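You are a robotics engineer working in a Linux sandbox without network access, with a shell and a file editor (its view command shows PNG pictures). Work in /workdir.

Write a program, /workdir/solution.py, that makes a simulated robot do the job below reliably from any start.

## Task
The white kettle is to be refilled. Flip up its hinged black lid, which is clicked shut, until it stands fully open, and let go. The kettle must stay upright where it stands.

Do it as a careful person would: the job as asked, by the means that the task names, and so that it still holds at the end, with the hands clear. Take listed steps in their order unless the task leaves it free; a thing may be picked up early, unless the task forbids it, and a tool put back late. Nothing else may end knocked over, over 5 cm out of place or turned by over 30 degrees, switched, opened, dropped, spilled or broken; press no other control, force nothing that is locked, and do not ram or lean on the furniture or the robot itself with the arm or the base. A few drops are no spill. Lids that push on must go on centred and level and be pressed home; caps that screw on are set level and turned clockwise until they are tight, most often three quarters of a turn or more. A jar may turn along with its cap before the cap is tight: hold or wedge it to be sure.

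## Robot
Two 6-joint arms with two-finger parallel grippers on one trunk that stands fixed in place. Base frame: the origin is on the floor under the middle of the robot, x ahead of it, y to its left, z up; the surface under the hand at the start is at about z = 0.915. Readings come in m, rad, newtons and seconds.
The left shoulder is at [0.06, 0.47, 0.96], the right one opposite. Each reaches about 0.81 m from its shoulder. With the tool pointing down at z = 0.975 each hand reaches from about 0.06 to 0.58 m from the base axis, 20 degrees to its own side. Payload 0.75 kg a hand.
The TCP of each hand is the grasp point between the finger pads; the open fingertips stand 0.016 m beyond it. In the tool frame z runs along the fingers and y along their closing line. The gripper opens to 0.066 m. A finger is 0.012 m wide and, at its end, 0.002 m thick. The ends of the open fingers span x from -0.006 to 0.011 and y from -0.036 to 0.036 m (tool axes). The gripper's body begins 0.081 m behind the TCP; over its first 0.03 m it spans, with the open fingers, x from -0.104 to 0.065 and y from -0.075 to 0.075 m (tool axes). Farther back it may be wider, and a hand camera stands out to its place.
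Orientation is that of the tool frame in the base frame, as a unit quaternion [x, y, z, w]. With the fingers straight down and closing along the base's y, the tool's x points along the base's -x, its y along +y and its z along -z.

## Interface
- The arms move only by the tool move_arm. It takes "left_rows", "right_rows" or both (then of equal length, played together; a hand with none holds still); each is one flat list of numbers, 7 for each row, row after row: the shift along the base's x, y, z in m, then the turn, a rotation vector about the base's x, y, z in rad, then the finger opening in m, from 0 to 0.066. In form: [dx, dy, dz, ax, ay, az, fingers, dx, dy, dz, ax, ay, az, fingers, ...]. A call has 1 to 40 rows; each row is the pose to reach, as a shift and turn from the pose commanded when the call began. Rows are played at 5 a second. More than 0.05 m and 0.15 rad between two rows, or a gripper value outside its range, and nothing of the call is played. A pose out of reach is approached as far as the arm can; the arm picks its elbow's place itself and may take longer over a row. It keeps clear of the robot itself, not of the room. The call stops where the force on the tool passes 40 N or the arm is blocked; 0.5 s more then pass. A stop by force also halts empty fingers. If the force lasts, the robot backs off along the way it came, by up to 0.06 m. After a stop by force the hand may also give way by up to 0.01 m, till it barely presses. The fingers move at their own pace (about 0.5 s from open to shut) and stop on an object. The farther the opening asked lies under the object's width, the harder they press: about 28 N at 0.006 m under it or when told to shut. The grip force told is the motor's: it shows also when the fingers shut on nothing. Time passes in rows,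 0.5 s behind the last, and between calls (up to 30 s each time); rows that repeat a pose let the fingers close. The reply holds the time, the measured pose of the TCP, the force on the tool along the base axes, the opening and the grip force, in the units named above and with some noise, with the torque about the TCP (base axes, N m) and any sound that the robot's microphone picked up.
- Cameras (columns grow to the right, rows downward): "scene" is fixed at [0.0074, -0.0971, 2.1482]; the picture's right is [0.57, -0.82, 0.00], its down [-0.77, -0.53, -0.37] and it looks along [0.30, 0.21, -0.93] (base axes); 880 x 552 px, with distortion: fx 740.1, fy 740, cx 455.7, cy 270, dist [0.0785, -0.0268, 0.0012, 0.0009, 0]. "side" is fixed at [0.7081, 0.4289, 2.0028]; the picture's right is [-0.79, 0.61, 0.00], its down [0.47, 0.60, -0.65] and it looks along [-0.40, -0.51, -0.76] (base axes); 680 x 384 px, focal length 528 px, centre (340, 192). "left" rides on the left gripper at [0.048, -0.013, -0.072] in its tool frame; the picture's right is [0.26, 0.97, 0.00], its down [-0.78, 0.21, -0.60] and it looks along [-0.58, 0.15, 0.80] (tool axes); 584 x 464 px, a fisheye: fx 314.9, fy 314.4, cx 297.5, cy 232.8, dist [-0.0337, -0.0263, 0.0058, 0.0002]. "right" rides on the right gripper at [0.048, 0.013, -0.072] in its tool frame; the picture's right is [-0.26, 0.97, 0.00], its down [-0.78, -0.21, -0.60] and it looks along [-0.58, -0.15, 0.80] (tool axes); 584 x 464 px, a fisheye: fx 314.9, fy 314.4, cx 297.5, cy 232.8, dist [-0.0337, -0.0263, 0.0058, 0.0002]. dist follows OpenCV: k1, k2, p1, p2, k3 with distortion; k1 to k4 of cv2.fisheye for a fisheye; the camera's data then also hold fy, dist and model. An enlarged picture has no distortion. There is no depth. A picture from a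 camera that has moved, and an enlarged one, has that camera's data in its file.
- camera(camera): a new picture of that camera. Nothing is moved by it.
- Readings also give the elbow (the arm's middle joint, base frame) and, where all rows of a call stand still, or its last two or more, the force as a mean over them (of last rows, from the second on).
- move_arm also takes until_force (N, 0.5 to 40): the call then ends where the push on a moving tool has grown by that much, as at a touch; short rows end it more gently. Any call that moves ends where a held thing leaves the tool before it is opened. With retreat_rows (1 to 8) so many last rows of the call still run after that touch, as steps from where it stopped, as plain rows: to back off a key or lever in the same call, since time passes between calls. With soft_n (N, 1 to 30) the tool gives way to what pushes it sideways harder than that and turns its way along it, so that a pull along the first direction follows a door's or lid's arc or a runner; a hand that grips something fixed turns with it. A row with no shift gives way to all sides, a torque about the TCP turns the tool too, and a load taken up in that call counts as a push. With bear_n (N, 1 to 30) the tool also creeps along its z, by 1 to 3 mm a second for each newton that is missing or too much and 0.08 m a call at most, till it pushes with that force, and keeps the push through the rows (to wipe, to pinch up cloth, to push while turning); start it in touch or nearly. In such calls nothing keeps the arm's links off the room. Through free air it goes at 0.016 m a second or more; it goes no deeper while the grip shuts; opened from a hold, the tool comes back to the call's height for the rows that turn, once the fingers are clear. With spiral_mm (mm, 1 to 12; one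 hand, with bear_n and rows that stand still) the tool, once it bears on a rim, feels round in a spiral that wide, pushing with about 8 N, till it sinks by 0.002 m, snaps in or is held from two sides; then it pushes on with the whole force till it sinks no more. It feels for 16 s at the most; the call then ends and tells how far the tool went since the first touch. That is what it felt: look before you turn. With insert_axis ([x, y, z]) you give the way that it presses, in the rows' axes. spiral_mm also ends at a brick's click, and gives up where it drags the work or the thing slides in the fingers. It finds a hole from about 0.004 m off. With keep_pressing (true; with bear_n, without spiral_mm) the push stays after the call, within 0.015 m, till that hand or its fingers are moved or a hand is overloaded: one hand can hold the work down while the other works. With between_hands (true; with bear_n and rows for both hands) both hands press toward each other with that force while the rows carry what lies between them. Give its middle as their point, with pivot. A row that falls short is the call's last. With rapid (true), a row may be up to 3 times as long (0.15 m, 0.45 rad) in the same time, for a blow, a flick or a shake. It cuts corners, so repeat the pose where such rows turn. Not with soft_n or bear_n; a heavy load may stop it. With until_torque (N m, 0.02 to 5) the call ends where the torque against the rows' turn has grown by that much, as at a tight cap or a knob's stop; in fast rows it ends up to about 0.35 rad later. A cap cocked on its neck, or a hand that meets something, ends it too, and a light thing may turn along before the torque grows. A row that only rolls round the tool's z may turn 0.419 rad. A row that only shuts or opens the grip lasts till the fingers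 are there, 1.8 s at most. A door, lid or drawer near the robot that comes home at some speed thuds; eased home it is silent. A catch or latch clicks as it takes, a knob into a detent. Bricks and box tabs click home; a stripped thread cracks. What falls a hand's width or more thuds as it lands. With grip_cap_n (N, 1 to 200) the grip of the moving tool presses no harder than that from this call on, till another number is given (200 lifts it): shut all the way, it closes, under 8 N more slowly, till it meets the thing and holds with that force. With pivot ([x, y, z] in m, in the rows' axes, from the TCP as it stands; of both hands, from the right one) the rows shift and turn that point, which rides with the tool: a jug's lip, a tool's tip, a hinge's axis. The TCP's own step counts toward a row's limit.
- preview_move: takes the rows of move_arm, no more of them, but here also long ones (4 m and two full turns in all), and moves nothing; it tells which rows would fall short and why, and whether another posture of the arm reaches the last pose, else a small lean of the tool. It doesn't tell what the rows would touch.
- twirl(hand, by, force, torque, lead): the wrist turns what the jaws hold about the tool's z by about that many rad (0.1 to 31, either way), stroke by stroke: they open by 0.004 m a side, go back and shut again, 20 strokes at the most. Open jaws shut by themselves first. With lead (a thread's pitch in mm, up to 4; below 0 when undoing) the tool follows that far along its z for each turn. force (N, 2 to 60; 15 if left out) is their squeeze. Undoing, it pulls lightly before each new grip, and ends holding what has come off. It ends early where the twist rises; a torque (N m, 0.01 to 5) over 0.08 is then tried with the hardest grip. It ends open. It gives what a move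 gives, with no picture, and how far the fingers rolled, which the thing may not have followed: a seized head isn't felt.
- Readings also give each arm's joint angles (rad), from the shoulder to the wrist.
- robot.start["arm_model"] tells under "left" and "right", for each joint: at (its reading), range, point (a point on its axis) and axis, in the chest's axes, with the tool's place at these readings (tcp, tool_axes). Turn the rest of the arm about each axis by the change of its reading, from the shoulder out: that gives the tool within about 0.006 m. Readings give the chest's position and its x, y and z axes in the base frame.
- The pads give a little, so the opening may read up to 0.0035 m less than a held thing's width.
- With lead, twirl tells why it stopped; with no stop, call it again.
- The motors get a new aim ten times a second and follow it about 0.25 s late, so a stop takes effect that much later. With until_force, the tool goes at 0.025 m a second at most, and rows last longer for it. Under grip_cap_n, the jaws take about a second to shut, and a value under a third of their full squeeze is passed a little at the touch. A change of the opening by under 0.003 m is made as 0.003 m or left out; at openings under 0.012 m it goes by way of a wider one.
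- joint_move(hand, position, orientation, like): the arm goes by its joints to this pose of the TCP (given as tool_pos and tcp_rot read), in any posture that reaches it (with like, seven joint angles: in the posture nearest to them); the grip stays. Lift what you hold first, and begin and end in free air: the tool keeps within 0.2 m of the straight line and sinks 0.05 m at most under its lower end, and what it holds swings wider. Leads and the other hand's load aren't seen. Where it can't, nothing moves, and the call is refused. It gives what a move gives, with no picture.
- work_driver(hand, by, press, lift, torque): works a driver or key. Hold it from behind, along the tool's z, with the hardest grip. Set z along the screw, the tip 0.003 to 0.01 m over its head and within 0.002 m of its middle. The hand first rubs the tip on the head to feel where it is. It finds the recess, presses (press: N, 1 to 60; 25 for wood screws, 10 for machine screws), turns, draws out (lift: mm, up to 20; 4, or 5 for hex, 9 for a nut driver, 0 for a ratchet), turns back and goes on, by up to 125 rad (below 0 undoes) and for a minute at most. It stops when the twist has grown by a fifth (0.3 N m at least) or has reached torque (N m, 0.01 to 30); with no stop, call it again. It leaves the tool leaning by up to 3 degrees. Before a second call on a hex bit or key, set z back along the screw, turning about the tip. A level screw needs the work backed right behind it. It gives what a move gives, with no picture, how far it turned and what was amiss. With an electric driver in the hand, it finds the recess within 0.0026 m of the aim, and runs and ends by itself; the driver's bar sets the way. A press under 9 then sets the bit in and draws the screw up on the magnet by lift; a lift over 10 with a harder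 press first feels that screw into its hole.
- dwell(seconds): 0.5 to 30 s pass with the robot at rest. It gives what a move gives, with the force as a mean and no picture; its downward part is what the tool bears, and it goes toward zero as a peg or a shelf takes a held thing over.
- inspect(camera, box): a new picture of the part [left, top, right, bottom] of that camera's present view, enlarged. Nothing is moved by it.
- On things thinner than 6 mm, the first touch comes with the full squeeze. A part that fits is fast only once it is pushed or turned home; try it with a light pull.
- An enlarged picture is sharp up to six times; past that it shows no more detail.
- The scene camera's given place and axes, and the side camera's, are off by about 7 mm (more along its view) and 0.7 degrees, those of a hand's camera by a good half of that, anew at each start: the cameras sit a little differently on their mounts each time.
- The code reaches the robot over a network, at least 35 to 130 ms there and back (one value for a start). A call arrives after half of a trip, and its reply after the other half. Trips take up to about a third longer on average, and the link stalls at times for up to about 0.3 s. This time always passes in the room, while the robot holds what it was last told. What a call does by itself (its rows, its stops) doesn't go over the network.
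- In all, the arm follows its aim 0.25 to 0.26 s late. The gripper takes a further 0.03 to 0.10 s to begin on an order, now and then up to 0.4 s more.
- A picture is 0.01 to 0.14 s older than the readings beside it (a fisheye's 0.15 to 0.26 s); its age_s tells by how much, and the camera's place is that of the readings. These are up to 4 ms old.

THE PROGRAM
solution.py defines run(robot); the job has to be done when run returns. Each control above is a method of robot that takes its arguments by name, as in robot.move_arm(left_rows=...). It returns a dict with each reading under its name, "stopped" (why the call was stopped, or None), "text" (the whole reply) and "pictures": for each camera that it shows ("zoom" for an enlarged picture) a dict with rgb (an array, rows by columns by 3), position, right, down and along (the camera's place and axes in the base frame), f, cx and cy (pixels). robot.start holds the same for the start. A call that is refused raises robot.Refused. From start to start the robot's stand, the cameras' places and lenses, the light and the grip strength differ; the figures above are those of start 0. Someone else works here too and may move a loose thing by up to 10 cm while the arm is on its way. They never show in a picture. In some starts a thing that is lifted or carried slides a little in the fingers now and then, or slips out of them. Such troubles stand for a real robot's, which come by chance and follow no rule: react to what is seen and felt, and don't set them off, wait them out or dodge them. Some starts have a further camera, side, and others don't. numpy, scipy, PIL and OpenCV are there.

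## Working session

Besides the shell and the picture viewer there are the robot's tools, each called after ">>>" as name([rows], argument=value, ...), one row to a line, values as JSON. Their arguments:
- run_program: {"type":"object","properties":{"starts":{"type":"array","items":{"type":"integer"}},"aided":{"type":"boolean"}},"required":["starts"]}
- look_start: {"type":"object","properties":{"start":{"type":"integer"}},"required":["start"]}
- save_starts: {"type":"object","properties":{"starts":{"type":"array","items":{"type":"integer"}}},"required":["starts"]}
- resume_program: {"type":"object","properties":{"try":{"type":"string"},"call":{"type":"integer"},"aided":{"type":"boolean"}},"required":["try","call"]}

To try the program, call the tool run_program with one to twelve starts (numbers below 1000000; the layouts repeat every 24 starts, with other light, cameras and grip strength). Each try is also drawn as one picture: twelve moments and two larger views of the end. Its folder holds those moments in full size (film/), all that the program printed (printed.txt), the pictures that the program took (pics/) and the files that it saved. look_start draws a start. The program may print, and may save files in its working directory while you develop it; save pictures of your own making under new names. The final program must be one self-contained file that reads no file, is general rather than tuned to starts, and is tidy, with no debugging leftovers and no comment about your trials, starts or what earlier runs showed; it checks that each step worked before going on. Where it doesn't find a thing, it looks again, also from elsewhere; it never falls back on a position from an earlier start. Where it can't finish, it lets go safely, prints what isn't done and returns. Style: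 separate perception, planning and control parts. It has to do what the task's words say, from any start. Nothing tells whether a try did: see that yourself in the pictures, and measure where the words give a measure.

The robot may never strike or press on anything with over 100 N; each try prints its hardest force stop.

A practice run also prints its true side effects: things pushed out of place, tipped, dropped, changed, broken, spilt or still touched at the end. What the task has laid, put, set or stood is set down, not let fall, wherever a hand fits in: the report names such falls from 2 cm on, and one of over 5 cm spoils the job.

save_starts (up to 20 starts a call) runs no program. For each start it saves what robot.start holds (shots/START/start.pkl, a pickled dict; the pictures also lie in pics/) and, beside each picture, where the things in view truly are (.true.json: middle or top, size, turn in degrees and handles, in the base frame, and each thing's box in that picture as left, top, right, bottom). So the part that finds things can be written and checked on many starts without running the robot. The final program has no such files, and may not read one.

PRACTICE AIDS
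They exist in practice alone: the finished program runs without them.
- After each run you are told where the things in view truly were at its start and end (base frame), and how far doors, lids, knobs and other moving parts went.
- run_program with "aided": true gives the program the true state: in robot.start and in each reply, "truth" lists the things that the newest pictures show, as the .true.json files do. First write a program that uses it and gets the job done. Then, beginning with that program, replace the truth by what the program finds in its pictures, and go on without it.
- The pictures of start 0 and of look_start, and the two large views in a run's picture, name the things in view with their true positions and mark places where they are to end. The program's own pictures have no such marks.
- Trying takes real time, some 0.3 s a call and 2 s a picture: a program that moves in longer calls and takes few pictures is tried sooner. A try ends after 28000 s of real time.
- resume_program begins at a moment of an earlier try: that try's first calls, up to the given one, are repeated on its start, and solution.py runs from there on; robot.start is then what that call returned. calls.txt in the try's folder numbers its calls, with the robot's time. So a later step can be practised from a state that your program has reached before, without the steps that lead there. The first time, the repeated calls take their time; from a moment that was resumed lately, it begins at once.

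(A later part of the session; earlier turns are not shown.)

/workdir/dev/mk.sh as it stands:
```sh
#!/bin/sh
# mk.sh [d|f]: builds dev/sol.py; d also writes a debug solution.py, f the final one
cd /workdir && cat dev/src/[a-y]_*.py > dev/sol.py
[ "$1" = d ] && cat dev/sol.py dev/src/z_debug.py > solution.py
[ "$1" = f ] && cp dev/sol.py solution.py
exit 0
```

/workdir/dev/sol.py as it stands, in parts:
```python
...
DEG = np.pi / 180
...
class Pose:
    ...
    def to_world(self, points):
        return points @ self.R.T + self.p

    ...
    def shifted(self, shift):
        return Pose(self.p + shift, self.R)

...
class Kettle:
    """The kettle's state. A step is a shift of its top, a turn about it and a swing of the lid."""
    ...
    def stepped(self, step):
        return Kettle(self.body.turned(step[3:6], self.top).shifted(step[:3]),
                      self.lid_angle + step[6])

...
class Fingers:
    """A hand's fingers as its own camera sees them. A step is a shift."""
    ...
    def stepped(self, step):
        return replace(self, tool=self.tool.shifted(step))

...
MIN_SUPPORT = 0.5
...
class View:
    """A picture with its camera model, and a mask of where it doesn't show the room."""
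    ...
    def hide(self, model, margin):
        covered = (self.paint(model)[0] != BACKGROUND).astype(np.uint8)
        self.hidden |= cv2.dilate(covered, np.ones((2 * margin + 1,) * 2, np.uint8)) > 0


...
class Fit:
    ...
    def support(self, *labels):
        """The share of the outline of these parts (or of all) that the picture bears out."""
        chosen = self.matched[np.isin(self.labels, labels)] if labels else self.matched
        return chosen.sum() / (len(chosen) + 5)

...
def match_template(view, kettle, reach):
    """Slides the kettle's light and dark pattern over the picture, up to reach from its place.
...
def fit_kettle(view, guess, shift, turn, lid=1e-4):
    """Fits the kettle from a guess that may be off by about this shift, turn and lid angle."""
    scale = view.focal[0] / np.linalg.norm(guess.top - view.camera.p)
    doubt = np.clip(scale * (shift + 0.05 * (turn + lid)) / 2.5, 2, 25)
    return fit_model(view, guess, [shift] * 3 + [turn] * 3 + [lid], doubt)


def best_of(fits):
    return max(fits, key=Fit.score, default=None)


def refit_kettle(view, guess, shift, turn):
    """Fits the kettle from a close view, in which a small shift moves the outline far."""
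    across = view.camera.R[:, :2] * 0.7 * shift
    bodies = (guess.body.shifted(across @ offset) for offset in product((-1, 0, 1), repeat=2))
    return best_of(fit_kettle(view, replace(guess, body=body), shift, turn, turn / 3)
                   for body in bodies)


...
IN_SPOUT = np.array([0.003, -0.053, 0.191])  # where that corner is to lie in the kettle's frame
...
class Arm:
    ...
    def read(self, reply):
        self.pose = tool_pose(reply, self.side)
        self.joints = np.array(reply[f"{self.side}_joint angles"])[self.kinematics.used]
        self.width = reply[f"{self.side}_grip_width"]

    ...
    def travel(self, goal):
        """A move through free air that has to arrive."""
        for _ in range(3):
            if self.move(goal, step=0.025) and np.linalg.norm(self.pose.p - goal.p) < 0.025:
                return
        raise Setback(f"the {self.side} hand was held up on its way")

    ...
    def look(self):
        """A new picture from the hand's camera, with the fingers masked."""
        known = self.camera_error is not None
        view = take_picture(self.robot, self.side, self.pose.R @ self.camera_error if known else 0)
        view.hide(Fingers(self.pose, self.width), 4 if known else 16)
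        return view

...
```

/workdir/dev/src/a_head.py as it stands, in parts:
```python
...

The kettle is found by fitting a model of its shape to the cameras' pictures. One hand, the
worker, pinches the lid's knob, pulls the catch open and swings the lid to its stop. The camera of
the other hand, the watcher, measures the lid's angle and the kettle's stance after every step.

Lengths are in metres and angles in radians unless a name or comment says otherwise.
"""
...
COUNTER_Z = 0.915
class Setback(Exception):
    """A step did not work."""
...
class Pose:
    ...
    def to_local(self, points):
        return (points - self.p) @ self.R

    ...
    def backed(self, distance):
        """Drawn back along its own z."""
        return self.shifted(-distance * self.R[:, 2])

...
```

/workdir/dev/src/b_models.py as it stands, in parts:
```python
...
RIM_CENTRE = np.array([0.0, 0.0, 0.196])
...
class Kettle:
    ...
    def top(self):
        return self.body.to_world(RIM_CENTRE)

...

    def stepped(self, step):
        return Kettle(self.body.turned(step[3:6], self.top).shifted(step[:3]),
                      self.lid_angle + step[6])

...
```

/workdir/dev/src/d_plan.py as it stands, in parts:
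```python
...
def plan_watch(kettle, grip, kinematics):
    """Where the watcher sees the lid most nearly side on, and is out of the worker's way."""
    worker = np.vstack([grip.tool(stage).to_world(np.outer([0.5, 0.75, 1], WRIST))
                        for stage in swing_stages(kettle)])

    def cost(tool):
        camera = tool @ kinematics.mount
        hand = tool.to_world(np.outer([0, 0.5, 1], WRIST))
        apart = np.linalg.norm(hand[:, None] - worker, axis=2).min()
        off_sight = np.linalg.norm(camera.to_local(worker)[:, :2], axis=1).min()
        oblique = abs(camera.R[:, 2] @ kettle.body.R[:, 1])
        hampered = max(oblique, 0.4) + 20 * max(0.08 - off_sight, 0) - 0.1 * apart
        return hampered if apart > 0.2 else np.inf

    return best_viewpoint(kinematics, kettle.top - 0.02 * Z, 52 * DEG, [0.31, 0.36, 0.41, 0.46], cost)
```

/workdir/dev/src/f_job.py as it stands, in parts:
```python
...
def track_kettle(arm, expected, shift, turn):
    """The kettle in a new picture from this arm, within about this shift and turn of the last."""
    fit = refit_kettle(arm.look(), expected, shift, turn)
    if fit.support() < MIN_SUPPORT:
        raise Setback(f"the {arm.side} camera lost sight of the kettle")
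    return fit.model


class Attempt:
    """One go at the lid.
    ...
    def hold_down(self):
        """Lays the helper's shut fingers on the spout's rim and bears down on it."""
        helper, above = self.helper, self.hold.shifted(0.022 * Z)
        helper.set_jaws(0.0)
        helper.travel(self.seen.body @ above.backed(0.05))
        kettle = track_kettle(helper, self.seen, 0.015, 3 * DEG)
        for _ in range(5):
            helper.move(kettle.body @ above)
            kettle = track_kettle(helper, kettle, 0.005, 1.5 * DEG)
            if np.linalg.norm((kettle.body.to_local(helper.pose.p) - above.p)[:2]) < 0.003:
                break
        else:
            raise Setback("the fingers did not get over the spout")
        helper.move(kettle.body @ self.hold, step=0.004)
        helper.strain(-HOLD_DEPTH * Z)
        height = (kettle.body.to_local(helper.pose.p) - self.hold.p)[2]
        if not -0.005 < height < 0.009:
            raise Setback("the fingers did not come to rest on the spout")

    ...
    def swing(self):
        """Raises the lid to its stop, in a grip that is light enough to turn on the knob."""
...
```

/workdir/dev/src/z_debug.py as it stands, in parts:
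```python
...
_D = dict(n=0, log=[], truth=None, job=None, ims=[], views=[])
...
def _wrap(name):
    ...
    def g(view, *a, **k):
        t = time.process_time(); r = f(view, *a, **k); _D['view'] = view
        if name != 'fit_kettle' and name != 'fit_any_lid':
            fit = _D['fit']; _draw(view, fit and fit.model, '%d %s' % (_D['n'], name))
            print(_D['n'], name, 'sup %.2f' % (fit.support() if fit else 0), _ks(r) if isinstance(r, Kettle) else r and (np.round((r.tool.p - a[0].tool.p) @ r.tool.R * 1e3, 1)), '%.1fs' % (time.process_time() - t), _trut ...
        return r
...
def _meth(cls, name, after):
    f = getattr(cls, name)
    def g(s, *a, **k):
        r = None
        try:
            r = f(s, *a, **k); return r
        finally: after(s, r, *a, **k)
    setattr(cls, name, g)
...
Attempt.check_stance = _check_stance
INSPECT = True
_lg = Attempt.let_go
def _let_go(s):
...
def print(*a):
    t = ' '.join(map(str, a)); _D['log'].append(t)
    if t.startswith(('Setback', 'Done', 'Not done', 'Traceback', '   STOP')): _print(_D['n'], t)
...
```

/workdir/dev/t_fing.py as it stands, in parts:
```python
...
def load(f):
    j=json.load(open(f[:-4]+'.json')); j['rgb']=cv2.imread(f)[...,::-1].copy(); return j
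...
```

View /workdir/dev/v.png

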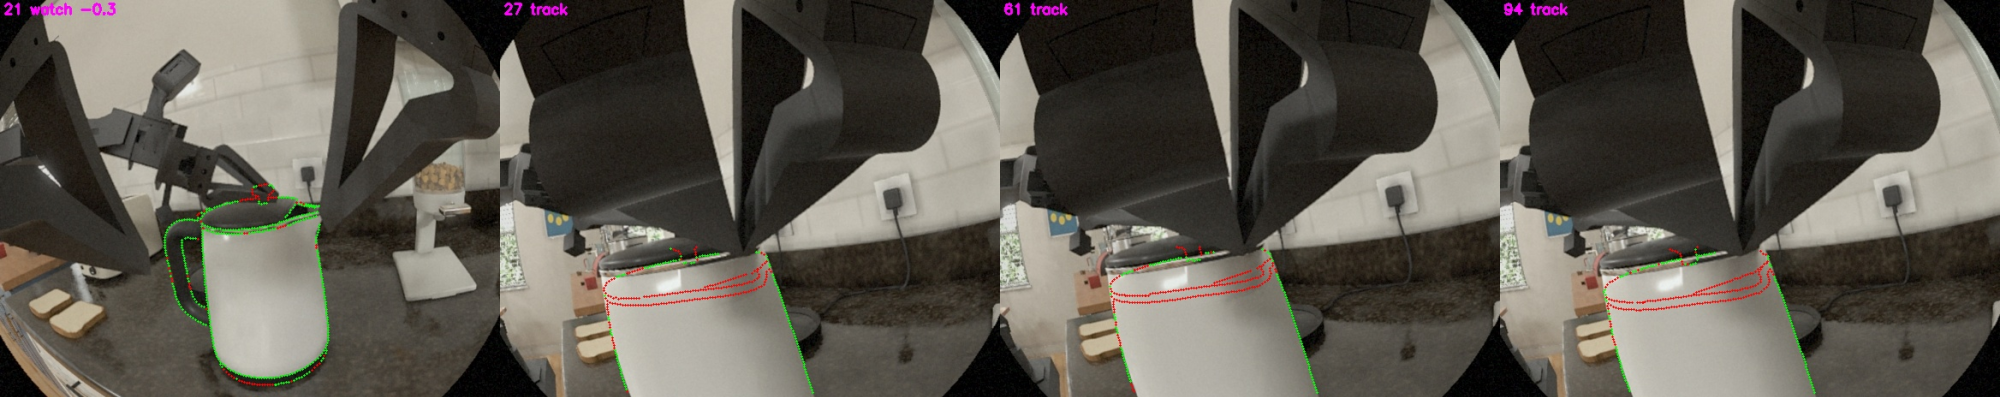

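```bash
cd /workdir/dev; cat > t_pred.py <<'E'
import re,glob,numpy as np
from scipy.spatial.transform import Rotation as Ro
np.set_printoptions(suppress=True,linewidth=200,precision=0)
def arr(s): return np.array(s.split(),float)
rows={'r':[],'l':[]}
for f in sorted(glob.glob('/workdir/runs/02[3-8]_*/log.txt')):
    L=open(f).read().split('\n');post=None;S=[];got={}
    for l in L:
        m=re.search(r'post \[(.*?)\] overview \[(.*?)\]',l)
        if m:
            if post is not None: break
            post,ov=arr(m[1]),arr(m[2])
        m=re.search(r'search_kettle.*knob \[(.*?)\] rot \[(.*?)\]',l)
        if m: S.append((arr(m[1]),arr(m[2])))
        m=re.search(r'track (.) sup (\S+).*knob \[(.*?)\] rot \[(.*?)\]',l)
        if m and m[1] not in got: got[m[1]]=(arr(m[3]),arr(m[4]),float(m[2]))
    if len(S)<3: continue
    for side,far,tcp in (('r',S[1],post),('l',S[2],ov)):
        if side not in got or got[side][2]<.5: continue
        k,r=far;R=Ro.from_rotvec(np.radians(r)).as_matrix();T=Ro.from_rotvec(np.cross(R[:,2],[0,0,1])).as_matrix()
        B=tcp+T@(k-tcp);c=got[side][0]
        D=B.copy();D[2]=1.137
        sc=S[0][0].copy();sc[2]=1.137
        rows[side].append([k-c,B-c,D-c,sc-c,(r-got[side][1])/1e3])
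        print(f[14:26],side,'asis',(k-c)*1e3,'upright',(B-c)*1e3,'z',(D-c)*1e3,'scene',(sc-c)*1e3,'rot',r,got[side][1])
for s in rows:
    a=np.array(rows[s])*1e3;np.set_printoptions(precision=1);print(s,'mean\n',a.mean(0),'\nrms\n',np.sqrt((a**2).mean(0)),'\nmax\n',abs(a).max(0))
E
python3 t_pred.py
```

```text
023_start0/l r asis [ 13. -26.  -3.] upright [ 13. -25.   3.] z [ 13. -25.   7.] scene [21. -4.  7.] rot [-2.  1. -3.] [-0.  4. -1.]
023_start0/l l asis [-13.  -8.  -2.] upright [-13.  -8.   1.] z [-13.  -8.  -3.] scene [14.  1. -3.] rot [-0.  2. -3.] [-1.  0. -2.]
023_start10/ r asis [ -8.  -9. -18.] upright [ -6. -10.  -5.] z [ -6. -10.  -3.] scene [-15.   0.  -3.] rot [ 2.  4. -3.] [ 4.  4. -1.]
023_start10/ l asis [ 0. -1. -3.] upright [ 1. -1.  3.] z [ 1. -1.  1.] scene [-8. -5.  1.] rot [1. 1. 0.] [ 0.  1. -0.]
023_start6/l r asis [-11.  -2. -30.] upright [-10.  -2. -16.] z [-10.  -2. -11.] scene [-14.  -2. -11.] rot [ 0.  4. -0.] [3. 2. 1.]
023_start6/l l asis [-4.  5. -3.] upright [-2.  3.  9.] z [-2.  3. 13.] scene [-14.  -8.  13.] rot [3. 2. 0.] [ 2.  2. -1.]
023_start7/l r asis [ 6. -7. 15.] upright [ 6. -6. 14.] z [ 6. -6. 13.] scene [-22.   2.  13.] rot [-4. -1. -0.] [-4. -1.  1.]
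023_start7/l l asis [-4. -3.  1.] upright [-5. -5.  1.] z [-5. -5.  2.] scene [-15.   4.   2.] rot [ 3. -3. -2.] [ 4. -5. -3.]
024_start41/ r asis [ 2.  5. 15.] upright [1. 5. 9.] z [1. 5. 4.] scene [15. -5.  4.] rot [-1. -2.  1.] [-2. -2.  1.]
024_start41/ l asis [-8. -6. -3.] upright [-7. -6.  4.] z [-7. -6.  4.] scene [ 8. -3.  4.] rot [ 1.  1. -1.] [ 1. -0. -2.]
024_start42/ r asis [  3. -10.  -8.] upright [  4. -10.  -2.] z [  4. -10.   1.] scene [1. 9. 1.] rot [-0.  2. -0.] [-0.  3.  1.]
024_start42/ l asis [ 2.  4. -3.] upright [ 3.  4. -0.] z [ 3.  4. -3.] scene [ 1. 12. -3.] rot [-2.  3.  2.] [-3.  3.  1.]
024_start43/ r asis [ -2. -24. -31.] upright [ -0. -25. -13.] z [ -0. -25. -13.] scene [-16.   4. -13.] rot [ 2.  5. -4.] [ 5.  6. -2.]
024_start43/ l asis [ 2.  2. -3.] upright [ 3.  2. -4.] z [ 3.  2. -8.] scene [-5.  3. -8.] rot [-3.  3.  2.] [-4.  2.  1.]
024_start44/ r asis [ 7. -1.  8.] upright [ 7. -1.  8.] z [ 7. -1.  7.] scene [ 15. -10.   7.] rot [-2. -1.  2.] [-2. -1.  3.]
024_start44/ l asis [0. 2. 0.] upright [1. 2. 0.] z [ 1.  2. -5.] scene [11. -7. -5.] rot [-2.  2.  2.] [-3.  2.  1.]
024_start45/ r asis [  7. -11.   2.] upright [  7. -11.   5.] z [  7. -11.   0.] scene [  5. -13.   0.] rot [0. 1. 0.] [-1.  2.  2.]
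024_start45/ l asis [ 1. -1.  2.] upright [ 0. -2.  1.] z [ 0. -2. -2.] scene [ 7. -1. -2.] rot [ 2. -2. -1.] [ 1. -3. -2.]
024_start46/ r asis [ -4.  -5. -12.] upright [-3. -6. -7.] z [ -3.  -6. -11.] scene [-13.  -5. -11.] rot [ 3.  3. -2.] [ 3.  3. -0.]
024_start46/ l asis [7. 6. 2.] upright [7. 5. 3.] z [ 7.  5. -0.] scene [-9. -2. -0.] rot [ 2. -1.  1.] [ 2. -2. -1.]
024_start47/ r asis [  1. -18.   2.] upright [  1. -19.   2.] z [  1. -19.  -2.] scene [-29.  -2.  -2.] rot [ 3.  1. -4.] [ 1.  4. -1.]
024_start47/ l asis [4. 3. 2.] upright [3. 2. 2.] z [3. 2. 2.] scene [-25.   7.   2.] rot [ 2. -2.  1.] [ 1. -2. -1.]
024_start48/ r asis [ 14. -26.  -3.] upright [ 15. -26.   5.] z [ 15. -26.   8.] scene [  6. -17.   8.] rot [-2.  2. -3.] [-2.  4. -0.]
024_start48/ l asis [-13.  -9.  -4.] upright [-12.  -9.   0.] z [-12.  -9.  -2.] scene [ -2. -13.  -2.] rot [ 0.  2. -2.] [-0. -0. -2.]
024_start49/ r asis [  9. -13.  12.] upright [  9. -13.   8.] z [  9. -13.   5.] scene [ -6. -17.   5.] rot [-1. -1. -2.] [-1.  0.  1.]
024_start49/ l asis [ 3. 11. -5.] upright [ 5.  9. 10.] z [ 5.  9. 14.] scene [-11. -17.  14.] rot [3. 3. 3.] [1. 3. 1.]
024_start51/ r asis [ -3.  -4. -12.] upright [-3. -4. -5.] z [-3. -4. -5.] scene [-4. -8. -5.] rot [-0.  2.  1.] [1. 1. 2.]
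024_start51/ l asis [-3. -4.  0.] upright [-3. -4.  1.] z [-3. -4. -2.] scene [-0. -8. -2.] rot [ 0. -0. -1.] [ 0. -1. -1.]
024_start52/ r asis [  9. -13.   3.] upright [  9. -13.   3.] z [  9. -13.  -2.] scene [16. -8. -2.] rot [ 1.  0. -4.] [ 2.  1. -0.]
024_start52/ l asis [-4. -4. -1.] upright [-5. -6.  4.] z [-5. -6.  3.] scene [14.  1.  3.] rot [ 4. -2. -2.] [ 4. -4. -3.]
025_start41/ r asis [ 1.  4. 15.] upright [1. 4. 9.] z [1. 4. 4.] scene [16. -6.  4.] rot [-1. -2.  1.] [-2. -2.  1.]
025_start41/ l asis [-7. -6. -3.] upright [-6. -6.  4.] z [-6. -6.  4.] scene [ 9. -3.  4.] rot [ 1.  2. -2.] [ 1. -0. -2.]
025_start45/ r asis [  9. -10.   3.] upright [  9. -10.   6.] z [  9. -10.   1.] scene [  7. -12.   1.] rot [0. 1. 0.] [-0.  1.  2.]
025_start45/ l asis [ 1. -0.  2.] upright [-0. -1.  1.] z [-0. -1. -2.] scene [ 7. -1. -2.] rot [ 2. -2. -1.] [ 1. -3. -2.]
025_start7/l r asis [ 6. -6. 15.] upright [ 6. -6. 14.] z [ 6. -6. 13.] scene [-22.   2.  13.] rot [-3. -1. -0.] [-4. -0.  1.]
025_start7/l l asis [-3. -4.  2.] upright [-5. -5.  2.] z [-5. -5.  4.] scene [-15.   4.   4.] rot [ 3. -3. -3.] [ 4. -4. -3.]
028_start0/l r asis [ 13. -25.  -3.] upright [ 13. -25.   3.] z [ 13. -25.   7.] scene [21. -3.  7.] rot [-2.  1. -3.] [-1.  4. -0.]
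028_start0/l l asis [-13.  -7.  -2.] upright [-12.  -7.   0.] z [-12.  -7.  -3.] scene [14.  1. -3.] rot [-1.  2. -2.] [-1.  0. -2.]
028_start41/ r asis [ 0.  4. 17.] upright [0. 4. 9.] z [0. 4. 5.] scene [15. -6.  5.] rot [-0. -3.  1.] [-2. -1.  1.]
028_start41/ l asis [-8. -4. -2.] upright [-8. -4.  4.] z [-8. -4.  4.] scene [11. -1.  4.] rot [ 1.  1. -2.] [ 1. -0. -2.]
028_start45/ r asis [  7. -10.   3.] upright [  7. -10.   6.] z [  7. -10.   1.] scene [  6. -13.   1.] rot [0. 1. 0.] [-1.  2.  2.]
028_start45/ l asis [ 1. -0.  2.] upright [-0. -1.  1.] z [-0. -1. -1.] scene [ 7. -1. -1.] rot [ 2. -2. -1.] [ 1. -3. -2.]
028_start50/ l asis [ 8.  4. -0.] upright [ 8.  4. -1.] z [ 8.  4. -1.] scene [ 9. -3. -1.] rot [ 1. -2.  2.] [ 0. -2. -0.]
r mean
 [[  3.7 -10.   -0.4]
 [  4.1  -9.9   2.6]
 [  4.1  -9.9   1.4]
 [  0.1  -5.5   1.4]
 [ -0.1  -0.9  -1.6]] 
rms
 [[ 7.6 13.6 13.8]
 [ 7.5 13.6  8.3]
 [ 7.5 13.6  7.1]
 [15.3  8.6  7.1]
 [ 1.3  1.5  1.9]] 
max
 [[14.2 26.3 31.1]
 [14.9 25.6 16.2]
 [14.9 25.6 12.8]
 [29.  17.4 12.8]
 [ 2.8  3.2  3.1]]
l mean
 [[-2.3 -1.  -0.9]
 [-2.2 -1.5  2.1]
 [-2.2 -1.5  0.8]
 [ 0.4 -1.9  0.8]
 [ 0.6  0.9  0.8]] 
rms
 [[ 6.4  5.   2.4]
 [ 6.2  5.1  3.7]
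 [ 6.2  5.1  5.1]
 [11.3  6.5  5.1]
 [ 0.8  1.1  1.1]] 
max
 [[13.3 11.1  4.9]
 [12.5  9.5  9.7]
 [12.5  9.5 13.5]
 [25.4 17.  13.5]
 [ 1.9  1.9  2.2]]
```

```bash
cd /workdir/dev; sh mk.sh x; cat > t_wide.py <<'E'
import pickle,sys,time,glob
from sol import *
np.set_printoptions(suppress=True,linewidth=200,precision=1)
rng=np.random.default_rng(int(sys.argv[1]))
def grid(view,guess,shift,turn,n,gap):
    across=view.camera.R[:,:2]*gap
    o=np.arange(n)-(n-1)/2
    return best_of(fit_kettle(view,replace(guess,body=guess.body.shifted(across@off)),shift,turn,turn/3) for off in product(o,repeat=2))
S={'3x15':lambda v,g:refit_kettle(v,g,.015,3*DEG),
   '3x30':lambda v,g:refit_kettle(v,g,.03,3*DEG),
   '5x12':lambda v,g:grid(v,g,.015,3*DEG,5,.013),
   'tmpl':lambda v,g:refit_kettle(v,match_template(v,g,.04)[1],.012,3*DEG)}
res={s:[] for s in S};T={s:0 for s in S}
for r in sorted(glob.glob('/workdir/runs/02[48]_*/tracks.pkl'))[int(sys.argv[1])::2]:
    for pic,p,R,lid,tp,tR,ce,w in pickle.load(open(r,'rb')):
        if w>.005: continue
        tool=Pose(tp,tR);v=View(pic,tR@ce);v.hide(Fingers(tool,w),4)
        k=Kettle(Pose(p,R),lid)
        ref=grid(v,k,.015,3*DEG,5,.013);k=fit_kettle(v,ref.model,.005,1.5*DEG,.5*DEG);print(r[14:25],'sup %.2f'%k.support(),k.model.knob*1e3);k=k.model
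        for i in range(5):
            st=np.r_[rng.uniform(-1,1,3)*[.02,.035,.025],rng.normal(0,2*DEG,3),0];g=k.stepped(st);o=''
            for s in S:
                t=time.time();f=S[s](v,g);T[s]+=time.time()-t
                e=np.linalg.norm(f.model.body.to_world(IN_SPOUT)-k.body.to_world(IN_SPOUT))*1e3;res[s].append((e,f.support()));o+=' | %s %4.1f %.2f'%(s,e,f.support())
            print('   ',st[:3]*1e3,o,flush=True)
        break
for s in S:
    a=np.array(res[s]);print(s,'ok',np.mean(a[:,0]<6),'false accept',np.mean((a[:,0]>6)&(a[:,1]>.5)),'t',T[s]/len(a))
E
(OMP_NUM_THREADS=1 timeout 560 python3 t_wide.py 0 > w0.txt &  OMP_NUM_THREADS=1 timeout 560 python3 t_wide.py 1 > w1.txt; wait); cat w0.txt w1.txt
```

```text
024_start41 sup 0.58 [ 439.2  -26.9 1132.4]
    [  5.5 -16.1 -23. ]  | 3x15  0.4 0.58 | 3x30  0.4 0.58 | 5x12  0.1 0.58 | tmpl  0.9 0.58
    [ 4.3 16.1  2.2]  | 3x15  0.3 0.59 | 3x30  0.1 0.58 | 5x12  0.8 0.59 | tmpl  0.9 0.58
    [ 14.3 -32.6  11.5]  | 3x15 29.4 0.37 | 3x30  0.2 0.59 | 5x12  0.1 0.58 | tmpl  1.9 0.56
    [ -8.   -5.4 -23.6]  | 3x15  0.2 0.58 | 3x30  0.2 0.58 | 5x12  0.2 0.58 | tmpl  0.6 0.58
    [ 4.6 -8.1 24.9]  | 3x15  0.1 0.58 | 3x30  0.0 0.58 | 5x12  0.2 0.58 | tmpl 10.7 0.49
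024_start43 sup 0.67 [ 450.6  -35.4 1149.7]
    [  7.5  -7.8 -18.2]  | 3x15  0.5 0.67 | 3x30  0.5 0.67 | 5x12  0.5 0.67 | tmpl  2.7 0.63
    [-0.6 27.3 21.7]  | 3x15  1.7 0.66 | 3x30  1.6 0.67 | 5x12  1.8 0.66 | tmpl  1.1 0.67
    [  3.8 -11.3  -5.4]  | 3x15  1.4 0.66 | 3x30  1.4 0.67 | 5x12  1.9 0.66 | tmpl  4.8 0.66
    [-16.6  23.3  14.4]  | 3x15  0.7 0.67 | 3x30  0.6 0.67 | 5x12  0.6 0.67 | tmpl  1.1 0.66
    [ -6.6 -24.5  -2.5]  | 3x15  0.2 0.67 | 3x30  0.1 0.67 | 5x12  0.2 0.67 | tmpl  2.1 0.63
024_start45 sup 0.64 [ 440.6  -27.2 1136.7]
    [ -3.8 -21.1 -20.5]  | 3x15  0.2 0.64 | 3x30  0.1 0.65 | 5x12  0.4 0.65 | tmpl  0.8 0.64
    [-12.   30.9  -6.7]  | 3x15  0.4 0.65 | 3x30  0.3 0.64 | 5x12  0.3 0.65 | tmpl  0.2 0.65
    [-2.4 31.8 -0. ]  | 3x15  0.5 0.65 | 3x30  0.6 0.65 | 5x12  0.4 0.65 | tmpl  0.9 0.64
    [18.  -2.8 12.9]  | 3x15  0.1 0.64 | 3x30  0.1 0.65 | 5x12  0.7 0.64 | tmpl  0.7 0.65
    [-3.4 16.4 10.6]  | 3x15  0.8 0.64 | 3x30  0.7 0.65 | 5x12  0.8 0.65 | tmpl  0.3 0.65
024_start47 sup 0.65 [ 444.8  -28.7 1139.3]
    [ 17.1  32.8 -24.3]  | 3x15  0.3 0.65 | 3x30  0.1 0.65 | 5x12  0.4 0.65 | tmpl  1.3 0.65
    [-14.   33.1  19.5]  | 3x15  0.5 0.65 | 3x30  0.5 0.65 | 5x12  0.5 0.65 | tmpl  2.3 0.63
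    [ 12.1  29.6 -11.7]  | 3x15  0.4 0.65 | 3x30  0.6 0.65 | 5x12  0.5 0.65 | tmpl  0.3 0.65
    [-18.4  16.2   5.7]  | 3x15  0.3 0.65 | 3x30  0.1 0.65 | 5x12  0.3 0.65 | tmpl  1.0 0.65
    [10.3  0.9 21.5]  | 3x15  0.3 0.65 | 3x30  0.3 0.65 | 5x12  0.3 0.65 | tmpl 14.4 0.51
024_start49 sup 0.67 [ 443.7   22.4 1131.8]
    [-6.2 -4.9 23.3]  | 3x15  0.6 0.67 | 3x30  0.7 0.67 | 5x12  0.5 0.67 | tmpl  0.6 0.67
    [ 15.5 -19.2 -18.8]  | 3x15  0.0 0.67 | 3x30  0.1 0.67 | 5x12  0.4 0.67 | tmpl  1.4 0.66
    [ 12.4   4.2 -10.6]  | 3x15  0.2 0.67 | 3x30  0.1 0.67 | 5x12  0.1 0.67 | tmpl  0.7 0.66
    [18.4 -9.1  2.6]  | 3x15  0.2 0.67 | 3x30  0.4 0.67 | 5x12  0.5 0.66 | tmpl  1.6 0.66
    [ -3.7  28.7 -22.8]  | 3x15  0.3 0.66 | 3x30  0.7 0.67 | 5x12  0.5 0.67 | tmpl  0.7 0.66
024_start51 sup 0.64 [ 445.4  -83.  1141.8]
    [-19.6  -9.4 -21.1]  | 3x15  0.6 0.65 | 3x30  0.5 0.65 | 5x12  0.6 0.65 | tmpl  1.2 0.64
    [ 17.8 -26.1  18.2]  | 3x15  0.7 0.64 | 3x30  0.7 0.64 | 5x12  0.8 0.64 | tmpl  2.9 0.64
    [-0.4 33.4 13.8]  | 3x15  1.5 0.64 | 3x30  1.4 0.64 | 5x12  1.7 0.64 | tmpl  1.0 0.64
    [15.3  0.7 -7.8]  | 3x15  0.5 0.64 | 3x30  0.5 0.64 | 5x12  0.7 0.64 | tmpl  2.8 0.64
    [15.2 21.9  8.4]  | 3x15  0.7 0.64 | 3x30  0.7 0.64 | 5x12  0.6 0.64 | tmpl  0.2 0.64
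028_start0/ sup 0.64 [ 439.6  -75.5 1130.4]
    [ 14.4 -17.7 -17.9]  | 3x15  0.5 0.64 | 3x30  0.6 0.65 | 5x12  0.5 0.64 | tmpl  5.4 0.61
    [-4.2 28.7  3.1]  | 3x15  0.5 0.64 | 3x30  0.4 0.64 | 5x12  0.4 0.64 | tmpl  0.1 0.64
    [  0.9 -28.8  24.1]  | 3x15  0.2 0.65 | 3x30  0.2 0.65 | 5x12  0.2 0.65 | tmpl  1.7 0.64
    [19.1  6.3 -9. ]  | 3x15  0.2 0.64 | 3x30  0.1 0.64 | 5x12  0.1 0.64 | tmpl  1.1 0.64
    [ 3.1  7.2 23.1]  | 3x15  0.4 0.65 | 3x30  0.4 0.65 | 5x12  0.5 0.65 | tmpl  0.3 0.64
028_start45 sup 0.64 [ 440.1  -27.8 1135.4]
    [-17.5  15.8 -20.6]  | 3x15  0.3 0.64 | 3x30  0.4 0.65 | 5x12  0.4 0.64 | tmpl  0.9 0.64
    [16.5 18.6 20.8]  | 3x15  0.3 0.64 | 3x30  0.3 0.65 | 5x12  0.4 0.64 | tmpl  4.6 0.52
    [14.8  9.4 -0.2]  | 3x15  0.3 0.64 | 3x30  0.3 0.65 | 5x12  0.2 0.64 | tmpl  0.3 0.64
    [ 8.4 -2.8  0.4]  | 3x15  0.4 0.65 | 3x30  0.2 0.65 | 5x12  0.4 0.65 | tmpl  0.1 0.65
    [-12.1  21.6  -0.6]  | 3x15  0.8 0.65 | 3x30  0.8 0.64 | 5x12  0.7 0.65 | tmpl  2.9 0.62
3x15 ok 0.975 false accept 0.0 t 0.8930044591426849
3x30 ok 1.0 false accept 0.0 t 1.087113881111145
5x12 ok 1.0 false accept 0.0 t 2.500179201364517
tmpl ok 0.95 false accept 0.025 t 0.8500143408775329
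024_start42 sup 0.64 [ 442.2  -30.1 1136.2]
    [  0.5  31.5 -17.8]  | 3x15  0.4 0.64 | 3x30  0.1 0.64 | 5x12  0.3 0.64 | tmpl  0.6 0.64
    [13.1 -6.4  2.5]  | 3x15  0.4 0.64 | 3x30  0.5 0.64 | 5x12  0.6 0.64 | tmpl  2.1 0.63
    [-6.8 20.2 -9.8]  | 3x15  0.2 0.64 | 3x30  0.1 0.64 | 5x12  0.1 0.64 | tmpl  0.5 0.64
    [-11.9 -16.6  12.5]  | 3x15  0.3 0.64 | 3x30  0.5 0.64 | 5x12  0.3 0.64 | tmpl  0.3 0.64
    [18.5 15.7  2.1]  | 3x15  0.3 0.64 | 3x30  0.3 0.64 | 5x12  0.3 0.64 | tmpl  1.2 0.64
024_start44 sup 0.61 [ 438.7  -28.8 1130.2]
    [-15.4   8.6  13.8]  | 3x15  0.2 0.60 | 3x30  0.3 0.61 | 5x12  0.2 0.61 | tmpl  0.5 0.61
    [  1.1  -2.8 -21.9]  | 3x15  0.3 0.61 | 3x30  0.2 0.61 | 5x12  0.2 0.61 | tmpl  0.4 0.61
    [-9.6 23.8  0.5]  | 3x15  0.1 0.61 | 3x30  0.1 0.61 | 5x12  0.1 0.61 | tmpl  1.0 0.61
    [12.8 12.8 14.4]  | 3x15  0.1 0.61 | 3x30  0.1 0.61 | 5x12  0.1 0.61 | tmpl  0.4 0.60
    [-16.7  24.9  18.1]  | 3x15  0.1 0.61 | 3x30  0.2 0.61 | 5x12  0.1 0.61 | tmpl  1.5 0.60
024_start46 sup 0.67 [ 446.1  -33.5 1148.2]
    [-19.7  10.2  11. ]  | 3x15  0.3 0.67 | 3x30  0.2 0.67 | 5x12  0.2 0.67 | tmpl  3.4 0.66
    [ 5.6 21.4 23.2]  | 3x15  0.1 0.68 | 3x30  0.2 0.67 | 5x12  0.2 0.67 | tmpl 10.8 0.53
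    [ -3.1   6.3 -23.8]  | 3x15  1.1 0.67 | 3x30  0.9 0.67 | 5x12  0.7 0.67 | tmpl  0.9 0.67
    [ 15.4  11.2 -12.7]  | 3x15  0.7 0.67 | 3x30  0.8 0.67 | 5x12  0.7 0.67 | tmpl  0.6 0.68
    [-17.5  22.8 -16.8]  | 3x15  0.1 0.68 | 3x30  0.1 0.67 | 5x12  0.1 0.68 | tmpl  1.1 0.67
024_start48 sup 0.62 [ 438.3  -75.1 1128.9]
    [-12.9  -7.3 -24.7]  | 3x15  1.3 0.62 | 3x30  1.4 0.62 | 5x12  1.3 0.61 | tmpl  3.0 0.59
    [ 5.3 -8.4 11.3]  | 3x15  0.8 0.62 | 3x30  0.9 0.62 | 5x12  0.8 0.62 | tmpl  1.3 0.62
    [ 5.3 21.7 -7.9]  | 3x15  0.4 0.62 | 3x30  0.5 0.62 | 5x12  0.4 0.62 | tmpl  0.4 0.62
    [-10.3 -17.  -21.3]  | 3x15  0.6 0.62 | 3x30  0.8 0.62 | 5x12  0.7 0.62 | tmpl  1.2 0.60
    [-14.9  -8.7  -4. ]  | 3x15  0.8 0.62 | 3x30  0.7 0.62 | 5x12  0.6 0.62 | tmpl  0.5 0.62
024_start52 sup 0.64 [ 441.5   22.8 1138.8]
    [13.6 15.9 -6.7]  | 3x15  0.1 0.65 | 3x30  0.2 0.65 | 5x12  0.3 0.65 | tmpl  0.7 0.65
    [-11.9 -15.1  -9.3]  | 3x15  0.1 0.65 | 3x30  0.1 0.65 | 5x12  0.1 0.65 | tmpl  1.6 0.64
    [11.  20.4 13. ]  | 3x15  0.3 0.65 | 3x30  0.5 0.65 | 5x12  0.2 0.65 | tmpl  0.6 0.65
    [  0.  -29.6  -0.6]  | 3x15  0.2 0.65 | 3x30  0.0 0.65 | 5x12  0.1 0.65 | tmpl  1.8 0.63
    [ 11.4 -14.3  13.4]  | 3x15  0.6 0.64 | 3x30  0.5 0.65 | 5x12  0.6 0.65 | tmpl  0.9 0.65
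028_start41 sup 0.58 [ 439.3  -26.6 1132. ]
    [ -3.9 -14.3  17.3]  | 3x15  0.3 0.59 | 3x30  0.5 0.59 | 5x12  0.2 0.59 | tmpl  0.6 0.58
    [13.6 -7.7 23.7]  | 3x15  0.1 0.59 | 3x30  0.1 0.59 | 5x12  0.3 0.59 | tmpl 13.4 0.49
    [-7.6 -7.3 22. ]  | 3x15  0.1 0.59 | 3x30  0.1 0.59 | 5x12  0.1 0.59 | tmpl  0.6 0.58
    [-5.6  9.9 -6. ]  | 3x15  0.2 0.59 | 3x30  0.0 0.59 | 5x12  0.1 0.59 | tmpl  0.4 0.59
    [ -0.3  33.  -10.7]  | 3x15  0.6 0.59 | 3x30  0.4 0.59 | 5x12  0.6 0.59 | tmpl  0.7 0.58
028_start50 sup 0.68 [ 451.5  -40.9 1146.5]
    [ 16.2 -33.8  -9.8]  | 3x15  1.4 0.68 | 3x30  1.4 0.68 | 5x12  1.4 0.68 | tmpl  4.9 0.66
    [12.2  9.1 -6.9]  | 3x15  2.4 0.69 | 3x30  2.4 0.69 | 5x12  2.4 0.69 | tmpl  4.1 0.68
    [ -5.1  -1.6 -18.6]  | 3x15  0.5 0.68 | 3x30  0.3 0.68 | 5x12  0.6 0.69 | tmpl  0.5 0.69
    [11.7  7.4 18.1]  | 3x15  1.2 0.69 | 3x30  1.1 0.68 | 5x12  1.1 0.69 | tmpl  3.0 0.69
    [ 11.3 -17.4 -21.2]  | 3x15  0.6 0.68 | 3x30  0.7 0.68 | 5x12  0.8 0.68 | tmpl  5.9 0.58
3x15 ok 1.0 false accept 0.0 t 0.9417573996952602
3x30 ok 1.0 false accept 0.0 t 1.1235273497445242
5x12 ok 1.0 false accept 0.0 t 2.569529117856707
tmpl ok 0.9428571428571428 false accept 0.02857142857142857 t 0.8772532054356166
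```

```bash
cd /workdir/dev/src; python3 - <<'E'
import re
def sub(f,a,b):
    s=open(f).read(); assert s.count(a)==1,(f,a,s.count(a)); open(f,'w').write(s.replace(a,b))
sub('a_head.py','''The kettle is found by fitting a model of its shape to the cameras' pictures. One hand, the
worker, pinches the lid's knob, pulls the catch open and swings the lid to its stop. The camera of
the other hand, the watcher, measures the lid's angle and the kettle's stance after every step.
''','''The kettle is found by fitting a model of its shape to the cameras' pictures. One hand, the
worker, pinches the lid's knob, pulls the catch open and swings the lid to its stop. The other
hand, the helper, holds the kettle down while the catch is pulled. Then it stands back, and its
camera measures the lid's angle and the kettle's stance after every step of the swing.
''')
sub('d_plan.py','Where the watcher sees','Where the helper sees')
sub('b_models.py','''    def stepped(self, step):
        return Kettle(''','''    def at_counter_height(self):
        """Raised or lowered until its top is as high as that of a kettle on the counter."""
        return replace(self, body=self.body.shifted((COUNTER_Z + RIM_CENTRE[2] - self.top[2]) * Z))

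    def stepped(self, step):
        return Kettle(''')
sub('f_job.py','''    fit = refit_kettle(arm.look(), expected, shift, turn)
    if fit.support() < MIN_SUPPORT:
        raise Setback(f"the {arm.side} camera lost sight of the kettle")
    return fit.model
''','''    for widening in (1, 2):
        fit = refit_kettle(arm.look(), expected, widening * shift, widening * turn)
        if fit.support() > MIN_SUPPORT:
            return fit.model
    raise Setback(f"the {arm.side} camera lost sight of the kettle")
''')
sub('f_job.py','''        helper.travel(self.seen.body @ above.backed(0.05))
        kettle = track_kettle(helper, self.seen, 0.015, 3 * DEG)
''','''        kettle = self.seen.at_counter_height()
        helper.travel(kettle.body @ above.backed(0.05))
        kettle = track_kettle(helper, kettle, 0.03, 3 * DEG)
''')
sub('z_debug.py','INSPECT = True','INSPECT = False')
sub('z_debug.py','''_lg = Attempt.let_go''','''def _hd(s, r): 
    t = _D['tracks'][-1]; print('HOLD at', ((Pose(t[1], t[2]).to_local(s.helper.pose.p) - s.hold.p) * 1e3).round(1))
_meth(Attempt, 'hold_down', _hd)
_lg = Attempt.let_go''')
E
cd /workdir; sh dev/mk.sh d; cat dev/sum.py; awk 'length>100{print FILENAME": "FNR}' dev/src/[a-f]*.py
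```

```text
import sys,re,glob
for d in sorted(glob.glob('/workdir/runs/%s_*'%sys.argv[1])):
    L=open(d+'/log.txt').read().split('\n')
    W=[l for l in L if ' watch ' in l]
    lids=[float(re.search(r'LID (\S+)',l).group(1)) for l in W]
    feet=[[float(x) for x in re.search(r'foot \[(.*?)\]',l).group(1).split()] for l in W]
    sup=[float(re.search(r'sup (\S+)',l).group(1)) for l in L if ' sup ' in l]
    print(d.split('/')[-1],[l[5:26] for l in L if l.startswith('plan')],'strains',sum(' strain l' in l for l in L),'tracks',sum(' track ' in l for l in L),'minsup',min(sup),'lid',lids[1:2],lids[-4:],'foot',feet[-1:],'maxz',max(f[2] for f in feet) if feet else None,'w',min([float(x) for l in L for x in re.findall(r' w (0.0[12]\d*) ',l)] or [0]))
    for l in L:
        if l.startswith(('Setback','Not','Trace','   STOP')): print('     ',l[:200])
dev/src/c_vision.py: 128
dev/src/c_vision.py: 251
dev/src/d_plan.py: 185
dev/src/e_control.py: 38
dev/src/e_control.py: 100
```

>>> run_program(starts=[50,43,48], aided=true)

```text
start 50: the program ran to its end; ended at 141 s after 85 calls; force stops 0; side effects: none; picture: runs/029_start50/film.png
truly, at the start (base frame, m): kettle lid middle [0.439, -0.017, 1.114], turned to -0.0 degrees (shut 0.0, open 82.0); slice of bread middle [0.371, 0.5, 0.922]; slice of bread middle [0.371, 0.36, 0.922]; toaster browning dial middle [0.521, 0.47, 0.953], turned to 100.0 degrees (shut 0.0, open 250.0); dispenser tap middle [0.555, -0.65, 1.114], turned to 0.0 degrees (shut 0.0, open 50.0); toaster cancel button middle [0.525, 0.53, 0.953], slid to -0.0 (shut 0.0, open 0.002); cereal dispenser knob middle [0.551, -0.3, 1.067], turned to -0.0 degrees (shut 0.0, open 360.0); toaster lever middle [0.631, 0.5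, 1.041], slid to -0.0 (shut 0.0, open 0.076); toaster middle [0.662, 0.5, 1.01], turned -90.0 degrees; cereal dispenser middle [0.64, -0.3, 1.1], turned -90.0 degrees; iced tea dispenser middle [0.658, -0.65, 1.079], turned -90.0 degrees; dispenser lid middle [0.68, -0.65, 1.258], turned 90.0 degrees
truly, at the end (base frame, m): kettle lid middle [0.441, 0.035, 1.171], turned to 82.0 degrees (shut 0.0, open 82.0); slice of bread middle [0.371, 0.5, 0.922]; slice of bread middle [0.371, 0.36, 0.922]; toaster browning dial middle [0.521, 0.47, 0.953], turned to 100.0 degrees (shut 0.0, open 250.0); dispenser tap middle [0.555, -0.65, 1.114], turned to 0.0 degrees (shut 0.0, open 50.0); toaster cancel button middle [0.525, 0.53, 0.953], slid to -0.0 (shut 0.0, open 0.002); cereal dispenser knob middle [0.551, -0.3, 1.067], turned to -0.0 degrees (shut 0.0, open 360.0); toaster lever middle [0.631, 0.5, 1.041], slid to -0.0 (shut 0.0, open 0.076); toaster middle [0.662, 0.5, 1.01], turned -90.0 degrees; cereal dispenser middle [0.64, -0.3, 1.1], turned -90.0 degrees; iced tea dispenser middle [0.658, -0.65, 1.079], turned -90.0 degrees; dispenser lid middle [0.68, -0.65, 1.258], turned 90.0 degrees
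truly, parts that move: kettle lid turns from 0 (shut) to 82 (open) degrees: -0 at the start, -0 to 82 on the way, 82 at the end; toaster browning dial turns from 0 (shut) to 250 (open) degrees: 100 at the start, 100 to 100 on the way, 100 at the end; dispenser tap turns from 0 (shut) to 50 (open) degrees: 0 at the start, 0 to 0 on the way, 0 at the end; toaster cancel button slides from 0 (shut) to 2 (open) mm: -0 at the start, -0 to -0 on the way, -0 at the end; cereal dispenser knob turns from 0 (shut) to 360 (open) degrees: -0 at the start, -0 to -0 on the way, -0 at the end; toaster lever slides from 0 (shut) to 76 (open) mm: -0 at the start, -0 to -0 on the way, -0 at the end; kettle switch turns from 0 (shut) to 14 (open) degrees: -0 at the start, -0 to -0 on the way, -0 at the end
85 Done: the lid stands fully open, the kettle is upright and the hands are clear.

start 43: the program ran to its end; ended at 128 s after 73 calls; force stops 0; side effects: none; picture: runs/029_start43/film.png
truly, at the start (base frame, m): kettle lid middle [0.439, -0.017, 1.114], turned to -0.0 degrees (shut 0.0, open 82.0); slice of bread middle [0.371, 0.5, 0.922]; slice of bread middle [0.371, 0.36, 0.922]; toaster browning dial middle [0.521, 0.47, 0.953], turned to 100.0 degrees (shut 0.0, open 250.0); toaster cancel button middle [0.525, 0.53, 0.953], slid to -0.0 (shut 0.0, open 0.002); dispenser tap middle [0.555, -0.65, 1.114], turned to 0.0 degrees (shut 0.0, open 50.0); cereal dispenser knob middle [0.551, -0.3, 1.067], turned to -0.0 degrees (shut 0.0, open 360.0); toaster lever middle [0.631, 0.5, 1.041], slid to -0.0 (shut 0.0, open 0.076); toaster middle [0.662, 0.5, 1.01], turned -90.0 degrees; cereal dispenser middle [0.64, -0.3, 1.1], turned -90.0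 degrees; iced tea dispenser middle [0.658, -0.65, 1.079], turned -90.0 degrees; dispenser lid middle [0.68, -0.65, 1.258], turned 90.0 degrees
truly, at the end (base frame, m): kettle lid middle [0.44, 0.035, 1.171], turned to 81.7 degrees (shut 0.0, open 82.0); slice of bread middle [0.371, 0.5, 0.922]; slice of bread middle [0.371, 0.36, 0.922]; toaster browning dial middle [0.521, 0.47, 0.953], turned to 100.0 degrees (shut 0.0, open 250.0); dispenser tap middle [0.555, -0.65, 1.114], turned to 0.0 degrees (shut 0.0, open 50.0); toaster cancel button middle [0.525, 0.53, 0.953], slid to -0.0 (shut 0.0, open 0.002); cereal dispenser knob middle [0.551, -0.3, 1.067], turned to -0.0 degrees (shut 0.0, open 360.0); toaster lever middle [0.631, 0.5, 1.041], slid to -0.0 (shut 0.0, open 0.076); toaster middle [0.662, 0.5, 1.01], turned -90.0 degrees; cereal dispenser middle [0.64, -0.3, 1.1], turned -90.0 degrees; iced tea dispenser middle [0.658, -0.65, 1.079], turned -90.0 degrees; dispenser lid middle [0.68, -0.65, 1.258], turned 90.0 degrees
truly, parts that move: kettle lid turns from 0 (shut) to 82 (open) degrees: -0 at the start, -0 to 82 on the way, 81.7 at the end; toaster browning dial turns from 0 (shut) to 250 (open) degrees: 100 at the start, 100 to 100 on the way, 100 at the end; toaster cancel button slides from 0 (shut) to 2 (open) mm: -0 at the start, -0 to -0 on the way, -0 at the end; dispenser tap turns from 0 (shut) to 50 (open) degrees: 0 at the start, 0 to 0 on the way, 0 at the end; cereal dispenser knob turns from 0 (shut) to 360 (open) degrees: -0 at the start, -0 to -0 on the way, -0 at the end; toaster lever slides from 0 (shut) to 76 (open) mm: -0 at the start, -0 to -0 on the way, -0 at the end; kettle switch turns from 0 (shut) to 14 (open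) degrees: -0 at the start, -0 to -0 on the way, 0 at the end
73 Done: the lid stands fully open, the kettle is upright and the hands are clear.

start 48: the program ran to its end; ended at 485 s after 259 calls; force stops 0; side effects: none; picture: runs/029_start48/film.png
truly, at the start (base frame, m): kettle lid middle [0.439, -0.067, 1.114], turned to -0.0 degrees (shut 0.0, open 82.0); slice of bread middle [0.371, 0.45, 0.922]; cereal dispenser knob middle [0.551, -0.35, 1.067], turned to -0.0 degrees (shut 0.0, open 360.0); slice of bread middle [0.371, 0.31, 0.922]; toaster cancel button middle [0.525, 0.48, 0.953], slid to -0.0 (shut 0.0, open 0.002); toaster browning dial middle [0.521, 0.42, 0.953], turned to 100.0 degrees (shut 0.0, open 250.0); dispenser tap middle [0.555, -0.7, 1.114], turned to 0.0 degrees (shut 0.0, open 50.0); toaster lever middle [0.631, 0.45, 1.041], slid to -0.0 (shut 0.0, open 0.076); cereal dispenser middle [0.64, -0.35, 1.1], turned -90.0 degrees; toaster middle [0.662, 0.45, 1.01], turned -90.0 degrees; iced tea dispenser middle [0.658, -0.7, 1.079], turned -90.0 degrees; breakfast drawers top drawer middle [0.491, -0.451, 0.754], slid to 0.0 (shut 0.0, open 0.42)
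truly, at the end (base frame, m): kettle lid middle [0.45, -0.066, 1.114], turned to -0.0 degrees (shut 0.0, open 82.0); slice of bread middle [0.371, 0.45, 0.922]; slice of bread middle [0.371, 0.31, 0.922]; cereal dispenser knob middle [0.551, -0.35, 1.067], turned to -0.0 degrees (shut 0.0, open 360.0); toaster browning dial middle [0.521, 0.42, 0.953], turned to 100.0 degrees (shut 0.0, open 250.0); toaster cancel button middle [0.525, 0.48, 0.953], slid to -0.0 (shut 0.0, open 0.002); dispenser tap middle [0.555, -0.7, 1.114], turned to 0.0 degrees (shut 0.0, open 50.0); toaster lever middle [0.631, 0.45, 1.041], slid to -0.0 (shut 0.0, open 0.076); cereal dispenser middle [0.64, -0.35, 1.1], turned -90.0 degrees; toaster middle [0.662, 0.45, 1.01], turned -90.0 degrees; iced tea dispenser middle [0.658, -0.7, 1.079], turned -90.0 degrees; breakfast drawers top drawer middle [0.491, -0.451, 0.754], slid to 0.0 (shut 0.0, open 0.42)
truly, parts that move: kettle lid turns from 0 (shut) to 82 (open) degrees: -0 at the start, -0 to 0.2 on the way, -0 at the end; cereal dispenser knob turns from 0 (shut) to 360 (open) degrees: -0 at the start, -0 to -0 on the way, -0 at the end; toaster cancel button slides from 0 (shut) to 2 (open) mm: -0 at the start, -0 to -0 on the way, -0 at the end; toaster browning dial turns from 0 (shut) to 250 (open) degrees: 100 at the start, 100 to 100 on the way, 100 at the end; dispenser tap turns from 0 (shut) to 50 (open) degrees: 0 at the start, 0 to 0 on the way, 0 at the end; toaster lever slides from 0 (shut) to 76 (open) mm: -0 at the start, -0 to -0 on the way, -0 at the end; breakfast drawers top drawer slides from 0 (shut) to 420 (open) mm: 0 at the start, 0 to 0 on the way, 0 at the end; kettle switch turns from 0 (shut) to 14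 (open) degrees: -0 at the start, -0 to -0 on the way, 0 at the end
50    STOP stopped in row 1 (left hand): the held thing left the tool; the commanded pose is now the measured one
58 Setback: the lid is still shut.
113 Setback: the lid is still shut.
159    STOP stopped in row 10 (left hand): the held thing left the tool; the commanded pose is now the measured one
168 Setback: the lid is still shut.
216    STOP stopped in row 1 (left hand): the held thing left the tool; the commanded pose is now the measured one
224 Setback: the lid is still shut.
259 Setback: the lid is still shut.
259 Not done: the kettle's lid could not be left standing fully open.
```

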